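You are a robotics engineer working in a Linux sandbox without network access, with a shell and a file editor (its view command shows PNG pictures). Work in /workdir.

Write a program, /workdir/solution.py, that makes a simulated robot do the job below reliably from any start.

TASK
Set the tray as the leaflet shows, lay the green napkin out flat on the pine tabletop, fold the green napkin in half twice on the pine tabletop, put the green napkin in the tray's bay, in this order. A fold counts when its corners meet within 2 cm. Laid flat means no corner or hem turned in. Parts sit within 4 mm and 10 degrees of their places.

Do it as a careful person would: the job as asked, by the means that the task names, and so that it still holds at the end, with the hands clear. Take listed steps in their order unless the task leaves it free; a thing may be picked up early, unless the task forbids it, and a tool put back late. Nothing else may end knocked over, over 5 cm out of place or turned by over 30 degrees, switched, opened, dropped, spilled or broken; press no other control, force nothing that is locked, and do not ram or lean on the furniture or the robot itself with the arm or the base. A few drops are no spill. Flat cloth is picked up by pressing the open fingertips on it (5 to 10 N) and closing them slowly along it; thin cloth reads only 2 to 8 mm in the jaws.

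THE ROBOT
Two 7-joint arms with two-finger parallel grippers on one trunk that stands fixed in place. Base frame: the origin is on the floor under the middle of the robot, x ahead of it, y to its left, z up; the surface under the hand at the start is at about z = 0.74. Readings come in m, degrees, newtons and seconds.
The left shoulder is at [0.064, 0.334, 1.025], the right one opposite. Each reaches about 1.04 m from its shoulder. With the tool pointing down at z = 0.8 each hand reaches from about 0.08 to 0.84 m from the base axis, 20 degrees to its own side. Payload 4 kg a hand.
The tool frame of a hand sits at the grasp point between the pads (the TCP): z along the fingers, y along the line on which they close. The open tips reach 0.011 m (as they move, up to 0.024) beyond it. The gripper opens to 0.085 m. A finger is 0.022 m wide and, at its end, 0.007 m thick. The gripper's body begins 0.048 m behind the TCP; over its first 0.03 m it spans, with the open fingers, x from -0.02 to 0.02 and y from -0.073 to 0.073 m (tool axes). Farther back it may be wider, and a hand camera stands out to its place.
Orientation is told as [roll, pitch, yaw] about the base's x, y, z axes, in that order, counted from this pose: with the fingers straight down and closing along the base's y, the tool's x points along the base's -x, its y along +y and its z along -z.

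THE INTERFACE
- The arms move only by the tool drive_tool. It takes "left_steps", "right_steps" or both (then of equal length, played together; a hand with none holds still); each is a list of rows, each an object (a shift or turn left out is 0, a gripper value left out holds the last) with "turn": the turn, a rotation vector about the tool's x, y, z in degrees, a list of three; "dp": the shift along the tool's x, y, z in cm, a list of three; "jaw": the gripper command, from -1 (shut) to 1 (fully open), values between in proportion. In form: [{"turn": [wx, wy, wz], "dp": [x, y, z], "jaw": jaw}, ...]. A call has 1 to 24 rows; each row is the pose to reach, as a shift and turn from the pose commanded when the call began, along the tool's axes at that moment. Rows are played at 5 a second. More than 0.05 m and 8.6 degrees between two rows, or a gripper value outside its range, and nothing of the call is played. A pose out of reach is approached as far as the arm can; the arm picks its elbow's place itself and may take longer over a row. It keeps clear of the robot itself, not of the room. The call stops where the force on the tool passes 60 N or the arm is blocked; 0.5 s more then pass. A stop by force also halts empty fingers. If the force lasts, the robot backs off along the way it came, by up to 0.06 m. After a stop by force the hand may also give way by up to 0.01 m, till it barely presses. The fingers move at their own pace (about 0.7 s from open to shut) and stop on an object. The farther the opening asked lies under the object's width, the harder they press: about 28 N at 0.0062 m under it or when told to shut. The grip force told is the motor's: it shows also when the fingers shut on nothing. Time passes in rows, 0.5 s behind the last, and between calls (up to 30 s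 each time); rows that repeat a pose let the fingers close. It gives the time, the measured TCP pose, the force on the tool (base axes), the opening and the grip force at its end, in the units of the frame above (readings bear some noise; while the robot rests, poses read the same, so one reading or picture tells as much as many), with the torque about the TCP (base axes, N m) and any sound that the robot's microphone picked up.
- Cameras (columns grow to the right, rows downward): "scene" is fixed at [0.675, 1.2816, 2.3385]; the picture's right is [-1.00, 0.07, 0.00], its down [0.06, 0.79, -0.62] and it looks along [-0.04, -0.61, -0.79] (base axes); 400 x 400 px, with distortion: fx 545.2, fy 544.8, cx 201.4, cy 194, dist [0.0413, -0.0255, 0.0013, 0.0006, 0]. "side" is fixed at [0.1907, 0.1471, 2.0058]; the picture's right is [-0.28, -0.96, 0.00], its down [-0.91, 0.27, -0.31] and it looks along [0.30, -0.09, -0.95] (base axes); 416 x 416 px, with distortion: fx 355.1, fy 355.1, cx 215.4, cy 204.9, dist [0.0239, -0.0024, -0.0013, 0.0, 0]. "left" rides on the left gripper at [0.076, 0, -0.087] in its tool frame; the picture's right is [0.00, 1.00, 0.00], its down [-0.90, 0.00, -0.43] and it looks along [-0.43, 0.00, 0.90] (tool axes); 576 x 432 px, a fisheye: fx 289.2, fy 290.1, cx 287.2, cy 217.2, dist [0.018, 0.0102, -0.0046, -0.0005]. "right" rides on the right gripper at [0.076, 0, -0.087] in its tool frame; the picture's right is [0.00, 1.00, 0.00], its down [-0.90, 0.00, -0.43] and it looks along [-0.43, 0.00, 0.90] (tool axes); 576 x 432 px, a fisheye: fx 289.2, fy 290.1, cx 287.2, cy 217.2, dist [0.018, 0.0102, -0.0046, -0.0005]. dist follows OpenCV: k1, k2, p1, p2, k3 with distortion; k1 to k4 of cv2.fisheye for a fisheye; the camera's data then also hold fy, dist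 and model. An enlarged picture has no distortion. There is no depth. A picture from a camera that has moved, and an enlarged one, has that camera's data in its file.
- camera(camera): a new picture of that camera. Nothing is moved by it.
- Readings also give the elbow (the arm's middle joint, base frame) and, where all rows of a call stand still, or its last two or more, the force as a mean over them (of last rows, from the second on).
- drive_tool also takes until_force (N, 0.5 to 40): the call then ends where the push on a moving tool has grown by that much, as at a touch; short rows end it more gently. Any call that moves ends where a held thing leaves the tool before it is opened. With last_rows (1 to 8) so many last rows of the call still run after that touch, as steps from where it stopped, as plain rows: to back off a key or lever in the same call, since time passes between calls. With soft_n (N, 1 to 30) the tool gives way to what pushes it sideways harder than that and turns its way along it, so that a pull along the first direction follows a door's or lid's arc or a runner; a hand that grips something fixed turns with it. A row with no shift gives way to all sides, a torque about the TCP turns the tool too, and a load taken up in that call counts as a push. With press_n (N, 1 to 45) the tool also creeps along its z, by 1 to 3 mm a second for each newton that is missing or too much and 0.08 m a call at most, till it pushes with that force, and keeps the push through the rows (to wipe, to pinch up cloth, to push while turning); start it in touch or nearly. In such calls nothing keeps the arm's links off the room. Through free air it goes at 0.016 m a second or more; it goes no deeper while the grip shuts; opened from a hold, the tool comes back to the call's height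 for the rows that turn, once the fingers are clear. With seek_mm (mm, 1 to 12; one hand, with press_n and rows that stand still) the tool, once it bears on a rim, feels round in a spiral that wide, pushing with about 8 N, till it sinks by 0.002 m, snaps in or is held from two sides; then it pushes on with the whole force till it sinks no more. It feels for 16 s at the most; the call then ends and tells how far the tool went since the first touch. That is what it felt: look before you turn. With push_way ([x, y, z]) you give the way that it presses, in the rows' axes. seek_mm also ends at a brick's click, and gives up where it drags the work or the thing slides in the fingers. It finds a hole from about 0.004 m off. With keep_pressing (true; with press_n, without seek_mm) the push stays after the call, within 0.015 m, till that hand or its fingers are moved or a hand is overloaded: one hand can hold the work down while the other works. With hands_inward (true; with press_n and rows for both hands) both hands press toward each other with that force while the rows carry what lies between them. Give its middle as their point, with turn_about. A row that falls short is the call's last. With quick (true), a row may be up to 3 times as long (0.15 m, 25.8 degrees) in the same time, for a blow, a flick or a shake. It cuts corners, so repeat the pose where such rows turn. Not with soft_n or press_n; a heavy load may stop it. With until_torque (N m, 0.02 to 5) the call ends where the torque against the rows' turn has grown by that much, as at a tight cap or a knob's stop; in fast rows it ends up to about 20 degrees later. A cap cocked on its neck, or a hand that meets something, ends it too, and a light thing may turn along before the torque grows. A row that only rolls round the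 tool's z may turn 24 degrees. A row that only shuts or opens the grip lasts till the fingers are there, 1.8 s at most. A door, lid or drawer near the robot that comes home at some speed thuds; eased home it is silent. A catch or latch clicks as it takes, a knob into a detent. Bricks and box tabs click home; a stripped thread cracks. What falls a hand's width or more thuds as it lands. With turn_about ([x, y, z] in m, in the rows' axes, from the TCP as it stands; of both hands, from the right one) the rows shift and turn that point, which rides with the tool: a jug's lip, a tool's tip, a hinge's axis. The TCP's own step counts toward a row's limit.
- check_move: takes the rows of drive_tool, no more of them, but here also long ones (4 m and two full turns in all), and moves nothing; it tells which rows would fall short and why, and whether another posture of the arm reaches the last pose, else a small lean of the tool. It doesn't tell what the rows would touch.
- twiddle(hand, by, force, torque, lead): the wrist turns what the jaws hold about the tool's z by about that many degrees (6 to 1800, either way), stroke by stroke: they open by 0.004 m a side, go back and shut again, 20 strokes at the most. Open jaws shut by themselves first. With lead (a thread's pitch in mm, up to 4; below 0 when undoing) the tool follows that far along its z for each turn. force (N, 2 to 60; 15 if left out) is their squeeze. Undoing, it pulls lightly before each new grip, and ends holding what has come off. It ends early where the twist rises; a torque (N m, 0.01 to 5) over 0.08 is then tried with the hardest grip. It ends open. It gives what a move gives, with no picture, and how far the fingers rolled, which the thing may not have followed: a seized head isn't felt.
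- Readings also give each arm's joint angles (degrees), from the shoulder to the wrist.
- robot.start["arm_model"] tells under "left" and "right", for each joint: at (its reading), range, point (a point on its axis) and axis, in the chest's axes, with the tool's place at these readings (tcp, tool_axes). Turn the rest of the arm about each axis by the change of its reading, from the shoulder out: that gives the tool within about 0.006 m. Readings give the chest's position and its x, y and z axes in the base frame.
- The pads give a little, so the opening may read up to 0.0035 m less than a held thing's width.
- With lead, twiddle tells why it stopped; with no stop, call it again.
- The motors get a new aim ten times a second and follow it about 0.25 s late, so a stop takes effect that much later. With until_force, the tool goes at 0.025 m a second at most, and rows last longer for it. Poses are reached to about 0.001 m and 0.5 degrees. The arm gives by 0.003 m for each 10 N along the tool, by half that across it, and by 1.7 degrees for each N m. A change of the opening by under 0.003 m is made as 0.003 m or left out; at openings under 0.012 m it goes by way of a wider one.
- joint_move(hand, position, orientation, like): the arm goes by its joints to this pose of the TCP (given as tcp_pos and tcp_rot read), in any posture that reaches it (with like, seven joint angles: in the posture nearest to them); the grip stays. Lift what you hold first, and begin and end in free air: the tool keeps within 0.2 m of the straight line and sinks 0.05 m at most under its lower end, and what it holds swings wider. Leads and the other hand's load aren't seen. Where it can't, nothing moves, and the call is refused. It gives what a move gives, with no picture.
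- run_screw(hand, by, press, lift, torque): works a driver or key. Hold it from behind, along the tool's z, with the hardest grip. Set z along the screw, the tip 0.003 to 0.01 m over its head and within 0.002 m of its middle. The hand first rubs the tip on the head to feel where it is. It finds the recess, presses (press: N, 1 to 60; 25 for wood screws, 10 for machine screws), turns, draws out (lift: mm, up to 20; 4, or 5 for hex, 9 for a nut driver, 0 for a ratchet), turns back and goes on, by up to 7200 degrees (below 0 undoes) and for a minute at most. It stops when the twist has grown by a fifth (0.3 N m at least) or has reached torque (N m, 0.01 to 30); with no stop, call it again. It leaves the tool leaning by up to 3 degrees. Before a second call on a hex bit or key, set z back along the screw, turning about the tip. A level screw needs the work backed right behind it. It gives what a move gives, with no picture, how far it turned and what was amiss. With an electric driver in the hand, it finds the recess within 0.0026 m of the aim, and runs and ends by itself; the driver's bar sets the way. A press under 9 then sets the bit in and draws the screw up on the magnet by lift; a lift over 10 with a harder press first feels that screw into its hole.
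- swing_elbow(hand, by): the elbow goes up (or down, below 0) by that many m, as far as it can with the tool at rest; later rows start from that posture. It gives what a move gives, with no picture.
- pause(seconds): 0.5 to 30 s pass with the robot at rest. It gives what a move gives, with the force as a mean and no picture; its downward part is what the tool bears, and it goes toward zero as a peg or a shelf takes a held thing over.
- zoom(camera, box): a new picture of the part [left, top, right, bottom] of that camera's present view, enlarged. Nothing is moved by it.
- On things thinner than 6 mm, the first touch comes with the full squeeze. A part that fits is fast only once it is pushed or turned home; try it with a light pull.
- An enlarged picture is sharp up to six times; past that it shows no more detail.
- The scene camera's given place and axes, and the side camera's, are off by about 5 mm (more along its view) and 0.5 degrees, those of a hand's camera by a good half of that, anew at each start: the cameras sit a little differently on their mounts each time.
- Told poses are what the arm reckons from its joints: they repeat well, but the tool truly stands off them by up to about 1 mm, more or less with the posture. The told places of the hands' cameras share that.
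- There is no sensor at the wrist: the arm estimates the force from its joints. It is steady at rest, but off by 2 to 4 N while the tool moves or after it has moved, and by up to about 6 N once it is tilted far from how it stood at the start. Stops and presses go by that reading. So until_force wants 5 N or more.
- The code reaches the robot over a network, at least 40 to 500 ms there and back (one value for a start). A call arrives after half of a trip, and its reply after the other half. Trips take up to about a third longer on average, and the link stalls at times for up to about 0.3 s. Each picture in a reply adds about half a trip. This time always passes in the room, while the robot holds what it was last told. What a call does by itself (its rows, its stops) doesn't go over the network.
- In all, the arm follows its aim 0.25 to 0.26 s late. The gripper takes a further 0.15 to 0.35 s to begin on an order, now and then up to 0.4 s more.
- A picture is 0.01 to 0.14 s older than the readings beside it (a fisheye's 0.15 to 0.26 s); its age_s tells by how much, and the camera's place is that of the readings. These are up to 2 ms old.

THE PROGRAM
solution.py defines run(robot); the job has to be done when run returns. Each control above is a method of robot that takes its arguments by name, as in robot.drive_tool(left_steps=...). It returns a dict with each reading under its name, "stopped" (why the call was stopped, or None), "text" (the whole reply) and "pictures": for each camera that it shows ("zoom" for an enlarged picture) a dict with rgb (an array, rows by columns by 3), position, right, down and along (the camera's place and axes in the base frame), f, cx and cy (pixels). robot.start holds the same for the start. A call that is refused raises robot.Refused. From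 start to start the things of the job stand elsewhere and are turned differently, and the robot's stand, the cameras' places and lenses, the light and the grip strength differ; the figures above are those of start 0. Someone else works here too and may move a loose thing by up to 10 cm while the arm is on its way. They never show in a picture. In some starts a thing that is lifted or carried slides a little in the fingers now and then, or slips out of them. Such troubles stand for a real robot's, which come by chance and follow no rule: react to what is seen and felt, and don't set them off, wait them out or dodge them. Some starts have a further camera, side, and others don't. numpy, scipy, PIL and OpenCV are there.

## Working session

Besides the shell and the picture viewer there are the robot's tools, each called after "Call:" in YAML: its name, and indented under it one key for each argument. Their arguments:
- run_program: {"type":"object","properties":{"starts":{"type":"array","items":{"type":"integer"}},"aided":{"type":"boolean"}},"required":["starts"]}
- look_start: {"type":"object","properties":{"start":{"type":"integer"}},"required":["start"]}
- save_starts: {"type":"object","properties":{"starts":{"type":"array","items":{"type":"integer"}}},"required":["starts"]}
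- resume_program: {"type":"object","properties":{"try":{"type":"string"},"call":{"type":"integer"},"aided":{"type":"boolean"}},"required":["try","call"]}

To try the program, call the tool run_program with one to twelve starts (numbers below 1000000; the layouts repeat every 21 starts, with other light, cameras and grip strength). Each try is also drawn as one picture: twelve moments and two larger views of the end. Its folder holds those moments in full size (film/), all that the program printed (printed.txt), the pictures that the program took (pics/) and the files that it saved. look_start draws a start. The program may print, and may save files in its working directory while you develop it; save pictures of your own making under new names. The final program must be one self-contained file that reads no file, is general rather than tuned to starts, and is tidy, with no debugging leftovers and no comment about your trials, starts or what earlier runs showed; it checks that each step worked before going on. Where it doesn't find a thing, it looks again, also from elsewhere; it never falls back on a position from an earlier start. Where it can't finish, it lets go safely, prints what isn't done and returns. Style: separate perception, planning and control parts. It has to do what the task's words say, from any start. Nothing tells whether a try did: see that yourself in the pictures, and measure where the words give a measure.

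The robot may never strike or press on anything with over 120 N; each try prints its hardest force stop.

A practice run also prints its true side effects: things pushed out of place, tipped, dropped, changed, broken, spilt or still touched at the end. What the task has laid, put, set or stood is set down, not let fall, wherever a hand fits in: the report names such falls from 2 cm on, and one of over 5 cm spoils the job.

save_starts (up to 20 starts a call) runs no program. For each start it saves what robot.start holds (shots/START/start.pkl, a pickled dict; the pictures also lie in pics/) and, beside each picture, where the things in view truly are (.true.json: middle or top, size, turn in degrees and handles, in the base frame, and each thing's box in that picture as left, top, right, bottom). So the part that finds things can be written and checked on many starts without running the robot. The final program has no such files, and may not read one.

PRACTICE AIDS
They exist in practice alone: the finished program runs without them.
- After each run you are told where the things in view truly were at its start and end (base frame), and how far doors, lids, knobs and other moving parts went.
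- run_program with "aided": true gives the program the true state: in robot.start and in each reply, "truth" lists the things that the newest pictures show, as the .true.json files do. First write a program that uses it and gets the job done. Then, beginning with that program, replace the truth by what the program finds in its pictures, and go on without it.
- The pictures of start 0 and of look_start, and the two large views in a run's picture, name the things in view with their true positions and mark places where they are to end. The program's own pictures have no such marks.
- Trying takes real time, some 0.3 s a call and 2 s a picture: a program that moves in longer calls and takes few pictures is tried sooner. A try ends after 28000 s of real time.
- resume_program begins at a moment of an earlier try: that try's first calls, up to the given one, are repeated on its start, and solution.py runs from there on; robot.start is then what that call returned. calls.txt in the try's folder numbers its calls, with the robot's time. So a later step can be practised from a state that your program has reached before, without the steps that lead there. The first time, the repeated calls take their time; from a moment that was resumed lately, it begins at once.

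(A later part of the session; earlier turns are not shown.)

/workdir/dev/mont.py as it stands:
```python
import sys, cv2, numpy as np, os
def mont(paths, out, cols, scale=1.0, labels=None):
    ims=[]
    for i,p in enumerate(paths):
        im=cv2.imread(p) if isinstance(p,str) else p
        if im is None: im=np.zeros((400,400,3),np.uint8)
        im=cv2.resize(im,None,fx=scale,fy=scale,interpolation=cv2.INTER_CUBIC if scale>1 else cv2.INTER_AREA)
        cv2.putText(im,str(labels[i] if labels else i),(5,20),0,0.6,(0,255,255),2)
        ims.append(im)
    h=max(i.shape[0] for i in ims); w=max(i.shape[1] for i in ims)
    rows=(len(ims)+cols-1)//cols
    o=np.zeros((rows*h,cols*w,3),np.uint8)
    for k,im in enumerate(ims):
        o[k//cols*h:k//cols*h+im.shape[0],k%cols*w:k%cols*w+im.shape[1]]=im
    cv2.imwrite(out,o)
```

```bash
cd /workdir && ls && ls src dev && cat src/p0_head.py src/p1_camera.py
```

```text
dev
pics
runs
shots
solution.py
src
start0
dev:
a.png
b.png
b2.py
base.py
c2.py
c3.py
cloth.py
dbg.py
lib.py
m.py
mont.py
recs.py
show.py
truth.py
x1.py

src:
p0_head.py
p1_camera.py
q1_poses.py
q2_grasps.py
r1_arms.py
"""Sets the guest tray as its leaflet shows, folds the napkin twice and lays it in the tray's bay.

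Lengths are in metres and angles in degrees, in the robot's base frame.
"""
from dataclasses import dataclass, replace

import cv2
import numpy as np
from scipy import ndimage, optimize
from scipy.spatial.transform import Rotation as Rot

# ======================================================================================================
# The robot and the things of the job
# ======================================================================================================

HANDS = ('left', 'right')
SHOULDER = {'left': np.array([0.064, 0.334, 1.025]), 'right': np.array([0.064, -0.334, 1.025])}
UPPER_ARM, FOREARM, HAND_LENGTH = 0.4208, 0.3143, 0.3095
FULL_GAP = 0.085
CAMERA_SEAT = np.array([0.076, 0.0, -0.087])
CAMERA_AXES = np.array([[0, 1, 0], [-0.9026, 0, -0.4304], [-0.4304, 0, 0.9026]]).T
UP = np.array([0.0, 0.0, 1.0])

TABLE_Z = 0.740
TRAY_TOP = TABLE_Z + 0.026
TRAY_HALF = np.array([0.180, 0.115])
BAY_CENTRE, BAY_HALF, BAY_Z = np.array([-0.061, 0.0]), np.array([0.110, 0.106]), TABLE_Z + 0.008
WELLS = [(0.138, 0.074, 0.0245), (0.138, -0.074, 0.0245), (0.0795, 0.027, 0.0215), (0.0795, -0.027, 0.0215),
         (0.0795, 0.081, 0.0175), (0.0795, -0.081, 0.0175)]
SLOT = (0.142, 0.0)


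@dataclass(frozen=True)
class Kind:
    """A kind of part: its size and the height over its foot at which the pads take it."""
    name: str
    radius: float
    height: float
    grip: float


CUP = Kind('copper cup', 0.023, 0.040, 0.029)
CANDLE = Kind('votive candle', 0.018, 0.063, 0.056)
CARD = Kind('thanks card', 0.029, 0.060, 0.050)
WHITE_PUMPKIN = Kind('mini white pumpkin', 0.0195, 0.033, 0.024)
ORANGE_PUMPKIN = Kind('mini orange pumpkin', 0.0195, 0.034, 0.024)
SALT = Kind('salt shaker', 0.016, 0.058, 0.038)
PEPPER = Kind('pepper shaker', 0.016, 0.058, 0.038)


@dataclass(frozen=True, eq=False)
class Part:
    """A part that stands with the middle of its foot at a point; yaw 0 is the turn that the leaflet shows."""
    kind: Kind
    foot: np.ndarray
    yaw: float = 0.0


@dataclass(frozen=True)
class Frame:
    """A place and a turn on the table."""
    x: float
    y: float
    yaw: float

    def point(self, local, z):
        local = np.asarray(local, float)
        return (np.array([self.x, self.y, 0]) + local[..., :1] * unit(self.yaw) + local[..., 1:2] * unit(self.yaw + 90)
                + np.asarray(z)[..., None] * UP)

    def local(self, points):
        offset = np.asarray(points)[..., :2] - [self.x, self.y]
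        return np.stack([offset @ unit(self.yaw)[:2], offset @ unit(self.yaw + 90)[:2]], -1)


class Trouble(Exception):
    """A step did not work."""


def unit(angle):
    angle = np.radians(angle)
    return np.stack([np.cos(angle), np.sin(angle), 0 * angle], -1)


def bearing(vector):
    return np.degrees(np.arctan2(vector[..., 1], vector[..., 0]))


def wrap(angle, period=360):
    return (angle + period / 2) % period - period / 2


def norm(vector):
    return np.linalg.norm(vector, axis=-1)
class Picture:
    """One camera picture with its geometry; mount is the correction of a hand camera's seat."""

    def __init__(self, data, mount=None):
        self.data = data
        self.rgb = np.asarray(data['rgb'], np.float32)
        self.height, self.width = self.rgb.shape[:2]
        self.focal = np.array([data['f'], data.get('fy', data['f'])])
        self.centre = np.array([data['cx'], data['cy']])
        self.dist = np.array(data.get('dist', np.zeros(5)), float)
        self.fisheye = data.get('model') == 'fisheye'
        self.seat(np.zeros(6) if mount is None else mount)

    def seat(self, mount):
        axes = Rot.from_matrix(np.c_[self.data['right'], self.data['down'], self.data['along']])
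        self.position = np.array(self.data['position']) + axes.apply(mount[:3])
        self.axes = (axes * Rot.from_rotvec(mount[3:])).as_matrix()

    def _fisheye_radius(self, angle):
        return angle * np.polyval(np.r_[self.dist[3::-1], 1], angle ** 2)

    def project(self, points):
        local = (np.asarray(points, float) - self.position) @ self.axes
        flat, depth = local[..., :2], local[..., 2:]
        if self.fisheye:
            radius = np.linalg.norm(flat, axis=-1, keepdims=True) + 1e-12
            flat = flat / radius * self._fisheye_radius(np.minimum(np.arctan2(radius, depth), 1.5))
        else:
            flat = np.clip(flat / np.maximum(depth, 1e-4), -2, 2)
            k1, k2, p1, p2 = self.dist[:4]
            x, y = flat[..., 0], flat[..., 1]
            r2 = np.minimum(x * x + y * y, 1)
            gain = 1 + k1 * r2 + k2 * r2 * r2
            flat = np.stack([x * gain + 2 * p1 * x * y + p2 * (r2 + 2 * x * x),
                             y * gain + p1 * (r2 + 2 * y * y) + 2 * p2 * x * y], -1)
        return flat * self.focal + self.centre

    def sees(self, points, margin=2):
        pixel = self.project(points)
        return np.all((pixel >= margin) & (pixel <= [self.width - 1 - margin, self.height - 1 - margin]), -1)

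    def sample(self, points, image=None):
        """Values of the picture (or of an image derived from it) at points in space."""
        image = self.rgb if image is None else image
        pixel = self.project(points).astype(np.float32)
        shape = pixel.shape[:-1]
        grid = pixel.reshape(-1, shape[-1], 2)
        values = cv2.remap(image, grid[..., 0], grid[..., 1], cv2.INTER_LINEAR, borderMode=cv2.BORDER_REPLICATE)
        return values.reshape(shape + image.shape[2:])
```

```bash
cd /workdir && cat src/q1_poses.py src/q2_grasps.py
```

```text
# ======================================================================================================
# Planning
# ======================================================================================================
# A pose is [x, y, z, heading, lean x, lean y]: the TCP, the direction of the camera's side of the hand, and
# how far the wrist leans from upright toward +x and +y.

def pose(point, heading=0.0, lean=(0.0, 0.0)):
    return np.r_[point, heading, lean[:2]].astype(float)


def shifted(q, offset):
    return q + np.r_[offset, 0, 0, 0]


def tool_axes(q):
    lean = Rot.from_rotvec([-q[5], q[4], 0], degrees=True)
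    return (lean * Rot.from_euler('z', q[3], degrees=True)).as_matrix() * [1, -1, -1]


def pose_of(point, axes, near_heading):
    back = -axes[:, 2]
    lean = unit(bearing(back)) * np.degrees(np.arctan2(norm(back[:2]), back[2]))
    heading = bearing(Rot.from_rotvec([lean[1], -lean[0], 0], degrees=True).apply(axes[:, 0]))
    return pose(point, near_heading + wrap(heading - near_heading), lean)


def tip_length(gap):
    """How far the fingertips reach beyond the TCP at an opening."""
    return np.interp(gap, [0, 0.02, 0.035, 0.05, 0.07, FULL_GAP], [0.0245, 0.024, 0.0228, 0.0207, 0.016, 0.011])


def tips_at(point, heading, lean=(0.0, 0.0), gap=0.0, inset=0.0):
    """The pose that has the point between the fingers, inset behind their tips."""
    q = pose(point, heading, lean)
    return shifted(q, -tool_axes(q)[:, 2] * (tip_length(gap) - inset))


def posture(hand, q):
    """Joint angles for a pose with the elbow straight up, and the wrist's distance from the shoulder."""
    axes = tool_axes(q)
    wrist = q[:3] - HAND_LENGTH * axes[:, 2] - SHOULDER[hand]
    span = norm(wrist)
    d = np.clip(span, 0.15, UPPER_ARM + FOREARM - 1e-4)
    azimuth = bearing(wrist)
    rise = np.arccos((UPPER_ARM ** 2 + d ** 2 - FOREARM ** 2) / (2 * UPPER_ARM * d))
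    shoulder = np.degrees(np.arctan2(norm(wrist[:2]), wrist[2]) - rise)
    elbow = np.degrees(np.arccos((d ** 2 - UPPER_ARM ** 2 - FOREARM ** 2) / (2 * UPPER_ARM * FOREARM)))
    forearm = Rot.from_euler('ZY', [azimuth, shoulder + elbow], degrees=True).as_matrix()
    relative = forearm.T @ axes
    swivel, bend = bearing(relative[:, 2]), np.degrees(np.arccos(np.clip(relative[2, 2], -1, 1)))
    if abs(swivel) > 90:
        swivel, bend = wrap(swivel + 180), -bend
    roll = bearing((Rot.from_euler('ZY', [swivel, bend], degrees=True).as_matrix().T @ relative)[:, 0])
    plain_roll = azimuth - q[3]
    roll = plain_roll + wrap(roll + 180 - plain_roll)
    side = 1 if hand == 'left' else -1
    return np.array([-side * azimuth, shoulder, 0, elbow, side * swivel, bend, side * roll]), span


def arm_strain(hand, q):
    """0 for a comfortable pose; 1 and more for one that the arm should not be sent to."""
    joints, span = posture(hand, q)
    return max(0, (span - 0.66) / 0.058, (0.33 - span) / 0.06, (abs(joints[5]) - 95) / 17, (abs(joints[6]) - 110) / 45)


def smooth_paths(starts, goals, step, hold):
    """Rows that take the hands together through their way points, starting and ending gently."""
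    ways = {hand: np.vstack([starts[hand], goal]) for hand, goal in goals.items()}
    legs = [np.diff(way, axis=0) for way in ways.values()]
    lengths = np.max([np.maximum(norm(leg[:, :3]) / step, norm(leg[:, 3:]) / 8) for leg in legs], axis=0)
    knots = np.r_[0, np.cumsum(lengths + 1e-6)]
    count = int(np.ceil(knots[-1]))
    speed = np.r_[0.5, np.ones(count), 0.5] if count > 2 else np.ones(count)
    stations = np.r_[np.cumsum(speed) / speed.sum(), np.ones(hold)] * knots[-1]
    return {hand: np.array([np.interp(stations, knots, column) for column in way.T]).T for hand, way in ways.items()}


def in_open_view(local):
    """Whether points, given in a hand camera's axes, show in its picture clear of the open fingers."""
    flat = local[..., :2]
    u, v = np.moveaxis(flat / (norm(flat)[..., None] + 1e-9) * np.arctan2(norm(flat), local[..., 2])[..., None], -1, 0)
    return (np.hypot(u, v) < 0.95) & (v > -0.70) & ((v < 0.10) | ((abs(u) < 0.27) & (v < 0.52)))


def view_pose(hand, points, height, heading, clearance=None):
    """A reachable pose whose camera, that high over the points, sees them from as nearly above as it can."""
    points = np.atleast_2d(points)
    middle = points.mean(0)
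    home = bearing(SHOULDER[hand] - middle)
    best, least = None, np.inf
    for back in (0, 0.03, 0.06, 0.10, 0.15, 0.20, 0.26):
        eye = middle + back * unit(home) + height * UP
        for pitch in (0, -12, -24):
            for lean in (0, 10, 20, 30, 40, -15):
                q = pose(eye, heading, pitch * unit(heading) + lean * unit(home))
                axes = tool_axes(q)
                q[:3] -= axes @ CAMERA_SEAT
                local = (points - eye) @ axes @ CAMERA_AXES
                off_centre = norm(local.mean(0)[:2] / local.mean(0)[2] - [0, -0.2])
                cost = 20 * (1 - in_open_view(local).mean()) + 6 * back / height + 2 * off_centre + norm(q[4:]) / 100
                if cost >= least:
                    continue
                strain = arm_strain(hand, q)
                if strain < 1 and cost + strain / 2 < least and (clearance is None or clearance(q) > 0.02):
                    best, least = q, cost + strain / 2
    return best
def hand_points(gap):
    """Points on the outside of the hand at an opening, in its own axes."""
    points = []
    for back in np.r_[0:0.0851:0.0085]:
        thick = np.interp(back, [0, 0.015, 0.0375, 0.051, 0.085], [0.007, 0.009, 0.016, 0.032, 0.067 - gap / 2])
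        wide = np.interp(back, [0.025, 0.035, 0.055], [0.011, 0.014, 0.020])
        points += [(x, side * (gap / 2 + y), tip_length(gap) - back)
                   for x in (-wide, 0, wide) for y in (0, thick / 2, thick) for side in (-1, 1)]
    points += [(x, y, -0.048) for x in (-0.02, 0, 0.02) for y in np.r_[-0.03:0.031:0.015]]
    for back, radius in ((0.075, 0.04), (0.10, 0.065), (0.14, 0.07), (0.19, 0.075), (0.25, 0.05), (0.31, 0.06)):
        points += list(unit(np.r_[0:360:30]) * radius - back * UP)
    points += [CAMERA_SEAT + [x, y, z] for x in (-0.02, 0.025) for y in (-0.022, 0.022) for z in (-0.03, 0.015)]
    return np.array(points)


@dataclass(frozen=True)
class Solid:
    """An upright box with rounded corners; without sides it is a cylinder."""
    frame: Frame
    half: tuple
    radius: float
    top: float

    def distance(self, points):
        outside = abs(self.frame.local(points)) - self.half
        flat = norm(np.maximum(outside, 0)) + np.minimum(outside.max(-1), 0) - self.radius
        above = points[..., 2] - self.top
        return np.hypot(np.maximum(flat, 0), np.maximum(above, 0)) + np.minimum(np.maximum(flat, above), 0)


def solid_of(part):
    frame, top = Frame(*part.foot[:2], part.yaw), part.foot[2] + part.kind.height
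    if part.kind is CARD:
        return Solid(frame, (0.001, CARD.radius), 0, top)
    return Solid(frame, (0, 0), part.kind.radius, top)


def clearance(q, outline, solids):
    points = q[:3] + outline @ tool_axes(q).T
    return min(points[:, 2].min() - TABLE_Z + 0.008, *(solid.distance(points).min() for solid in solids))


@dataclass(frozen=True)
class Grasp:
    """How the hand stands to a part: its heading at the pick, its pitch, and its turn on the way."""
    heading: float
    pitch: float
    turn: float


def open_gap(kind):
    return 2 * kind.radius + 0.012


def loose_gap(kind):
    return 2 * kind.radius + 0.006


def holding_pose(part, heading, pitch):
    return tips_at(part.foot + part.kind.grip * UP, heading, pitch * unit(heading), 2 * part.kind.radius, inset=0.011)


def stance_cost(part, heading, pitch, outline, solids):
    """How awkward it is to hold a part thus; infinite where the arm or the neighbours forbid it."""
    q = holding_pose(part, heading, pitch)
    strain = max(arm_strain('right', shifted(q, rise * UP)) for rise in (0, 0.11))
    if strain >= 1:
        return np.inf
    room = clearance(q, outline, solids)
    return np.inf if room < 0.002 else strain ** 2 + 4 * max(0, 1 - room / 0.012) ** 2


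def plan_grasp(part, goal, solids, keep_yaw):
    """The least awkward grasp that serves both to pick a part up and to set it down at its goal."""
    if part.kind is CARD:
        headings = part.yaw + np.array([-180, 0, 180])
    else:
        headings = np.r_[-150:181:10]
    pick_outline, place_outline = hand_points(open_gap(part.kind)), hand_points(loose_gap(part.kind))
    turn = wrap(goal.yaw - part.yaw)
    best, least = None, np.inf
    for pitch in (0, -10, -20, 10, -28, 20, -35, -42, 30, -50):
        cost = (pitch / 25) ** 2 * (2 if pitch > 0 else 1)
        if cost >= least:
            continue
        picks = np.array([stance_cost(part, heading, pitch, pick_outline, solids) for heading in headings])
        for turns in ([turn], [turn - 360 * np.sign(turn)]) if keep_yaw else [None]:
            ends = headings if turns is None else headings + turns
            places = np.array([stance_cost(goal, heading, pitch, place_outline, solids) for heading in ends])
            total = cost + picks[:, None] + places + (abs(ends - headings[:, None]) + abs(ends - goal.yaw)) / 200
            if turns is not None:
                total = np.where(np.eye(len(headings)), total, np.inf)
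            i, j = np.unravel_index(total.argmin(), total.shape)
            if total[i, j] < least:
                best, least = Grasp(headings[i], pitch, ends[j] - headings[i]), total[i, j]
    return best, least
```

```bash
cd /workdir && cat src/r1_arms.py dev/dbg.py dev/x1.py dev/lib.py
```

```text
# ======================================================================================================
# Control
# ======================================================================================================

class Arms:
    """Moves the hands through poses and takes pictures with their cameras."""

    def __init__(self, robot):
        self.robot = robot
        self.reading = robot.start
        self.heading = dict.fromkeys(HANDS, 0.0)
        self.mount = {hand: np.zeros(6) for hand in HANDS}

    def pose(self, hand):
        axes = Rot.from_euler('xyz', self.reading[hand + '_tcp_rot'], degrees=True).as_matrix() * [-1, 1, -1]
        return pose_of(self.reading[hand + '_tcp_pos'], axes, self.heading[hand])

    def gap(self, hand):
        return self.reading[hand + '_finger_gap']

    def grips(self, hand):
        return self.reading[hand + '_grasp_force'] > 12

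    def stopped(self):
        return self.reading['stopped'] or ''

    def play(self, paths, gap=None, **options):
        """Plays rows of poses, in as many calls as they need, up to the first stop."""
        base = {hand: self.pose(hand) for hand in paths}
        jaw = {} if gap is None else {'jaw': float(np.clip(2 * gap / FULL_GAP - 1, -1, 1))}
        count = len(next(iter(paths.values())))
        for rows in np.array_split(np.arange(count), -(-count // 24)):
            steps = {}
            for hand, path in paths.items():
                back = tool_axes(base[hand]).T
                steps[hand + '_steps'] = [
                    dict(dp=(100 * back @ (path[row][:3] - base[hand][:3])).tolist(),
                         turn=Rot.from_matrix(back @ tool_axes(path[row])).as_rotvec(degrees=True).tolist(), **jaw)
                    for row in rows]
                self.heading[hand] = (base[hand][3] + path[rows[-1]][3]) / 2
                base[hand] = path[rows[-1]]
            self.reading = self.robot.drive_tool(**steps, **options)
            for hand in paths:
                self.heading[hand] = self.pose(hand)[3]
                if options:
                    base[hand] = self.pose(hand)
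            if self.stopped() or any(norm((self.pose(hand) - base[hand])[:3]) > 0.02 for hand in paths):
                break

    def move(self, goals, gap=None, step=0.04, hold=0, **options):
        """Takes hands through poses: {hand: pose or poses}, or a list of such with one pose a hand."""
        if isinstance(goals, list):
            goals = {hand: [goal[hand] for goal in goals] for hand in goals[0]}
        goals = {hand: np.atleast_2d(goal) for hand, goal in goals.items()}
        self.play(smooth_paths({hand: self.pose(hand) for hand in goals}, goals, step, hold), gap, **options)
        if options or ('held thing' in self.stopped() and gap is None):
            return
        if self.stopped() and 'held thing' in self.stopped():
            self.play(smooth_paths({hand: self.pose(hand) for hand in goals}, goals, step, hold), gap)
        for hand, goal in goals.items():
            if norm((self.pose(hand) - goal[-1])[:3]) > 0.015:
                raise Trouble(f'the {hand} hand fell short of its goal: {self.stopped() or "out of reach"}')

    def shift(self, hands, offset, **options):
        self.move({hand: shifted(self.pose(hand), offset) for hand in hands}, **options)

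    def wait(self, hands, rows, gap=None, **options):
        self.play({hand: [self.pose(hand)] * rows for hand in hands}, gap, **options)

    def shut(self, hands, gap=0.0):
        for rows in (3, 1, 1, 1):
            self.wait(hands, rows, gap)
            if not self.stopped() and all(self.grips(hand) for hand in hands):
                return

    def reseat(self, hand, q):
        """Goes to a pose in free air by the joints, so that the elbow ends up and the wrist unwound."""
        turn = Rot.from_matrix(tool_axes(q) * [-1, 1, -1]).as_euler('xyz', degrees=True)
        self.reading = self.robot.joint_move(hand=hand, position=q[:3].tolist(), orientation=turn.tolist(),
                                             like=posture(hand, q)[0].tolist())
        self.heading[hand] = q[3]

    def look(self, hand):
        return Picture(self.robot.camera(camera=hand)['pictures'][hand], self.mount[hand])

    def zoom(self, hand, points):
        """An enlarged picture of the part of the hand camera's view that holds the points."""
        q = self.pose(hand)
        axes = tool_axes(q)
        lens = self.robot.start['pictures'][hand]
        view = Picture({**lens, 'position': q[:3] + axes @ CAMERA_SEAT,
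                        **dict(zip(('right', 'down', 'along'), (axes @ CAMERA_AXES).T))}, self.mount[hand])
        pixels = view.project(np.reshape(points, (-1, 3)))
        half = np.clip(np.ptp(pixels, axis=0).max() / 2, 20, view.height / 2)
        middle = np.clip((pixels.min(0) + pixels.max(0)) / 2, half, [view.width - half, view.height - half])
        reply = self.robot.zoom(camera=hand, box=np.r_[middle - half, middle + half].tolist())
        return Picture(reply['pictures']['zoom'], self.mount[hand])
import pickle, os, re, traceback
np.set_printoptions(precision=4, suppress=True, linewidth=200, legacy='1.25')
LOG = open('log.txt', 'a')
def log(*a): print(*a, file=LOG, flush=True)
def mm(a, k=0): return np.round(np.array(a)*1000, k).tolist() if k else np.round(np.array(a)*1000).astype(int).tolist()
def startno():
    m = re.search(r'start(\d+)', os.getcwd()); return int(m.group(1)) if m else -1
class Spy:
    """records every picture with the truth"""
    def __init__(s, robot): s.r = robot; s.tag = ''; s.truth = robot.start.get('truth', []); s.start = robot.start; s.Refused = robot.Refused; s.last = robot.start; s.f = open('rec.pk', 'wb'); s.n = 0
    def __getattr__(s, name):
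        def call(**kw):
            r = getattr(s.r, name)(**kw); s.n += 1
            if name in ('camera', 'zoom'):
                s.truth = r.get('truth', []); pic = dict(next(iter(r['pictures'].values()))); pic['rgb'] = cv2.imencode('.png', pic['rgb'])[1]
                pickle.dump(dict(tag=s.tag, cam=kw['camera'], pic=pic, truth=s.truth, n=s.n, st={k: v for k, v in s.last.items() if k not in ('pictures', 'truth')}), s.f); s.f.flush()
            else:
                s.last = r
                if r.get('stopped') and not kw.get('until_force'): log('  stop', s.n, s.tag, r['stopped'][:110])
            return r
        return call
    def things(s, name): return [o for o in s.truth if o['name'] == name]
def tpart(spy, kind, near):
    os_ = spy.things(kind.name)
    if not os_: return None
    o = min(os_, key=lambda o: norm(np.array(o['centre'][:2])-near[:2]))
    p = Part(kind, np.r_[o['centre'][:2], o['foot_top_z'][0]], wrap(o['yaw']+90)); return p, o
def ring(p, r, z0, z1): return np.array([p*[1, 1, 0]+unit(a)*r+z*UP for a in (0, 90, 180, 270) for z in (z0, z1)])
def main(spy):
    A = Arms(spy); R = 'right'; T0 = spy.start['truth']
    bay = [o for o in T0 if o['name'] == "tray's bay"][0]['top']; tray = Frame(bay[0]+0.061, bay[1], 0)
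    A.reseat('left', pose([0.47, 0.36, 1.03])); A.reseat(R, pose([0.45, -0.25, 1.15], 0, (-15, 0)))
    spy.tag = 'over'; A.look(R); leaf = (spy.things('tray leaflet') or [dict(centre=[tray.x+0.3, tray.y+0.13])])[0]['centre']; log(startno(), 'leaf', mm(tray.local(leaf)), len(spy.things('tray leaflet')))
    extra = spy.truth
    for x in (-0.08, 0.18):
        A.move({R: view_pose(R, tray.point([[x+a, -0.26+b] for a in (-0.13, 0.13) for b in (-0.15, 0.15)], 0.76), 0.34, 0)}, hold=1); spy.tag = 'parts'; A.look(R)
    block = tray.point([[a, b] for a in (0.04, 0.19) for b in (-0.125, 0.125)], TRAY_TOP); whole = tray.point([[a, b] for a in (-0.23, 0.19) for b in (-0.125, 0.125)], TRAY_TOP)
    for pts, h, head in ((whole, 0.34, -70), (block, 0.19, 0), (block, 0.24, 95)):
        q = view_pose(R, pts, h, head); A.move({R: q}, hold=1); spy.tag = 'cal'; A.zoom(R, pts)
    A.move({R: pose([0.45, -0.35, 1.05])})
    for pts, h, head in ((whole, 0.32, -100), (block, 0.24, 20)):
        q = view_pose('left', pts, h, head); A.move({'left': q}, hold=1); spy.tag = 'call'; A.zoom('left', pts)
    A.move({'left': pose([0.45, 0.40, 1.05])})
    parts = []; T0 = T0+[o for o in extra if not any(o['name'] == p['name'] and norm(np.array(o.get('centre', [0]*3))-p.get('centre', [0]*3)) < 0.02 for p in T0)]
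    kinds = {k.name: k for k in (CUP, CANDLE, CARD, WHITE_PUMPKIN, ORANGE_PUMPKIN, SALT, PEPPER)}
    for o in T0:
        if o['name'] in kinds: parts.append(Part(kinds[o['name']], np.r_[o['centre'][:2], o['foot_top_z'][0]], wrap(o['yaw']+90)))
    card = [p for p in parts if p.kind is CARD][0]
    fixed = [Solid(tray, tuple(TRAY_HALF), 0, TRAY_TOP), Solid(Frame(*card.foot[:2], card.yaw), (0.0175, 0.045), 0, 0.756), Solid(Frame(tray.x, tray.y-0.97, 0), (2, 0.5), 0, 2)]
    for k in range(6): fixed.append(Solid(Frame(leaf[0], leaf[1], 0), (0.097-k*0.016, 0.21), 0, TABLE_Z+0.045*(k+1)))
    jobs = [(CUP, WELLS[0]), (CUP, WELLS[1]), (CANDLE, WELLS[0]), (CANDLE, WELLS[1]), (CARD, SLOT), (WHITE_PUMPKIN, WELLS[2]), (ORANGE_PUMPKIN, WELLS[3]), (SALT, WELLS[4]), (PEPPER, WELLS[5])]
    done = []
    for kind, w in jobs:
        part = min([p for p in parts if p.kind is kind], key=lambda p: p.foot[0]); parts.remove(part); nm = kind.name.split()[-2][:4]+kind.name.split()[-1][:3]
        goal = Part(kind, tray.point(w[:2], 0.760 if kind is CANDLE else 0.756), 0); solids = fixed+[solid_of(p) for p in parts+done]
        pts = ring(part.foot, 0.05, 0.74, 0.80); q = view_pose(R, pts, 0.20, 0, lambda q: clearance(q, hand_points(0.085), solids))
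        if abs(A.reading['right_joint angles'][2]) > 45: A.reseat(R, q)
        A.move({R: q}, gap=FULL_GAP, hold=1); spy.tag = 'look '+nm; A.zoom(R, pts)
        for k in range(3):
            p2, o = tpart(spy, kind, part.foot) or (part, None)
            if norm(p2.foot-part.foot) > 0.003: log('MOVED', k, nm, mm(p2.foot-part.foot), o['tilt'])
            elif k: break
            part = p2; g, cost = plan_grasp(part, goal, solids, kind in (CARD, WHITE_PUMPKIN, ORANGE_PUMPKIN))
            if g is None: log('no plan', nm); g, cost = plan_grasp(part, goal, solids, False)
            q = holding_pose(part, g.heading, g.pitch)
            A.move({R: [shifted(q, 0.11*UP), shifted(q, (kind.height-kind.grip+0.035)*UP)]}, gap=FULL_GAP, hold=1); spy.tag = 'pre '+nm; A.zoom(R, ring(part.foot, 0.045, 0.74, 0.81))
        A.wait([R], 2, open_gap(kind)); A.move({R: q}, step=0.02, hold=1); e0 = mm(A.pose(R)-q, 1)[:3]; A.shut([R]); gap0 = A.gap(R)
        def inhand(tag):
            now = A.pose(R); spy.tag = tag+' '+nm; ax = tool_axes(now); pad = now[:3]+ax[:, 2]*0.011
            A.zoom(R, ring(pad, 0.04, pad[2]-kind.grip-0.02, pad[2]+0.02)); t = tpart(spy, kind, pad)
            if t is None: return None
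            c = np.array(t[1]['centre']); want = pad+(t[1]['size'][2]/2-kind.grip)*UP; d = c-want
            return mm([d@unit(now[3]), d@unit(now[3]-90), d[2]]), t[1]['tilt']
        A.shift([R], 0.02*UP, step=0.01); A.shift([R], 0.085*UP, step=0.03); s1 = A.stopped(); h1 = inhand('held')
        q = holding_pose(goal, g.heading+g.turn, g.pitch); above = 0.055 if kind is CANDLE else 0.025
        if not s1: A.move({R: [shifted(q, 0.09*UP), shifted(q, above*UP)]}, hold=1); s1 = A.stopped()
        h2 = inhand('aim')
        if s1 or A.gap(R) < 0.01:
            log('LOST', nm, h1, h2, A.gap(R)); A.move({R: pose(np.r_[A.pose(R)[:2], 1.0], A.pose(R)[3], A.pose(R)[4:])}, gap=FULL_GAP); spy.tag = 'lost'; A.look(R); log([(o['centre'], o['tilt']) for o in spy.things(kind.name)]); continue
        A.move({R: shifted(q, -0.008*UP)}, step=0.01, until_force=6); z1 = mm(A.pose(R)-q, 1)[:3]; F = A.reading['right_force']; z2 = ''
        if z1[2] > 6:
            ax = tool_axes(A.pose(R)); A.wait([R], 2, press_n=8, seek_mm=4, push_way=(ax.T@-UP).tolist()); z2 = ('seek', mm(A.pose(R)-q, 1)[:3], A.stopped(), A.reading['text'][-200:] if kind is CARD else '')
        A.wait([R], 3, loose_gap(kind)); A.move({R: shifted(q, 0.10*UP)}, step=0.025); spy.tag = 'set '+nm; A.zoom(R, ring(goal.foot, 0.05, 0.75, 0.83))
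        t = tpart(spy, kind, goal.foot); done.append(goal)
        log(nm, (g.heading, g.pitch, g.turn), round(cost, 1), 'e', e0, 'gap', gap0, h1, h2, 'z', z1, F[2], z2, '->', t and (mm(t[0].foot-goal.foot), t[0].yaw, t[1]['tilt']))
    q = view_pose(R, block, 0.26, 0); A.move({R: q}, gap=FULL_GAP, hold=1); spy.tag = 'final'; A.zoom(R, np.r_[block, block+0.06*UP])
def run(robot):
    try: main(Spy(robot))
    except Exception: log(traceback.format_exc()[-500:])
import glob,json,pickle,sys,os
sys.path.insert(0,'/workdir/dev')
for _f in sorted(glob.glob('/workdir/src/[pq]*.py')): exec(compile(open(_f).read(),_f,'exec'))
from mont import mont
np.set_printoptions(precision=4, suppress=True, linewidth=200, legacy='1.25')
def loadpic(f):
    d=json.load(open(f[:-4]+'.json')); d['rgb']=cv2.imread(f)[:,:,::-1].copy(); return d
def mm(a,k=0): return np.round(np.array(a)*1000,k).tolist() if k else np.round(np.array(a)*1000).astype(int).tolist()
def bgr(im): return np.clip(im[...,::-1],0,255).astype(np.uint8).copy()
def show(ims,cols,labels=None): mont(ims,'/workdir/dev/a.png',cols,labels=labels)
```

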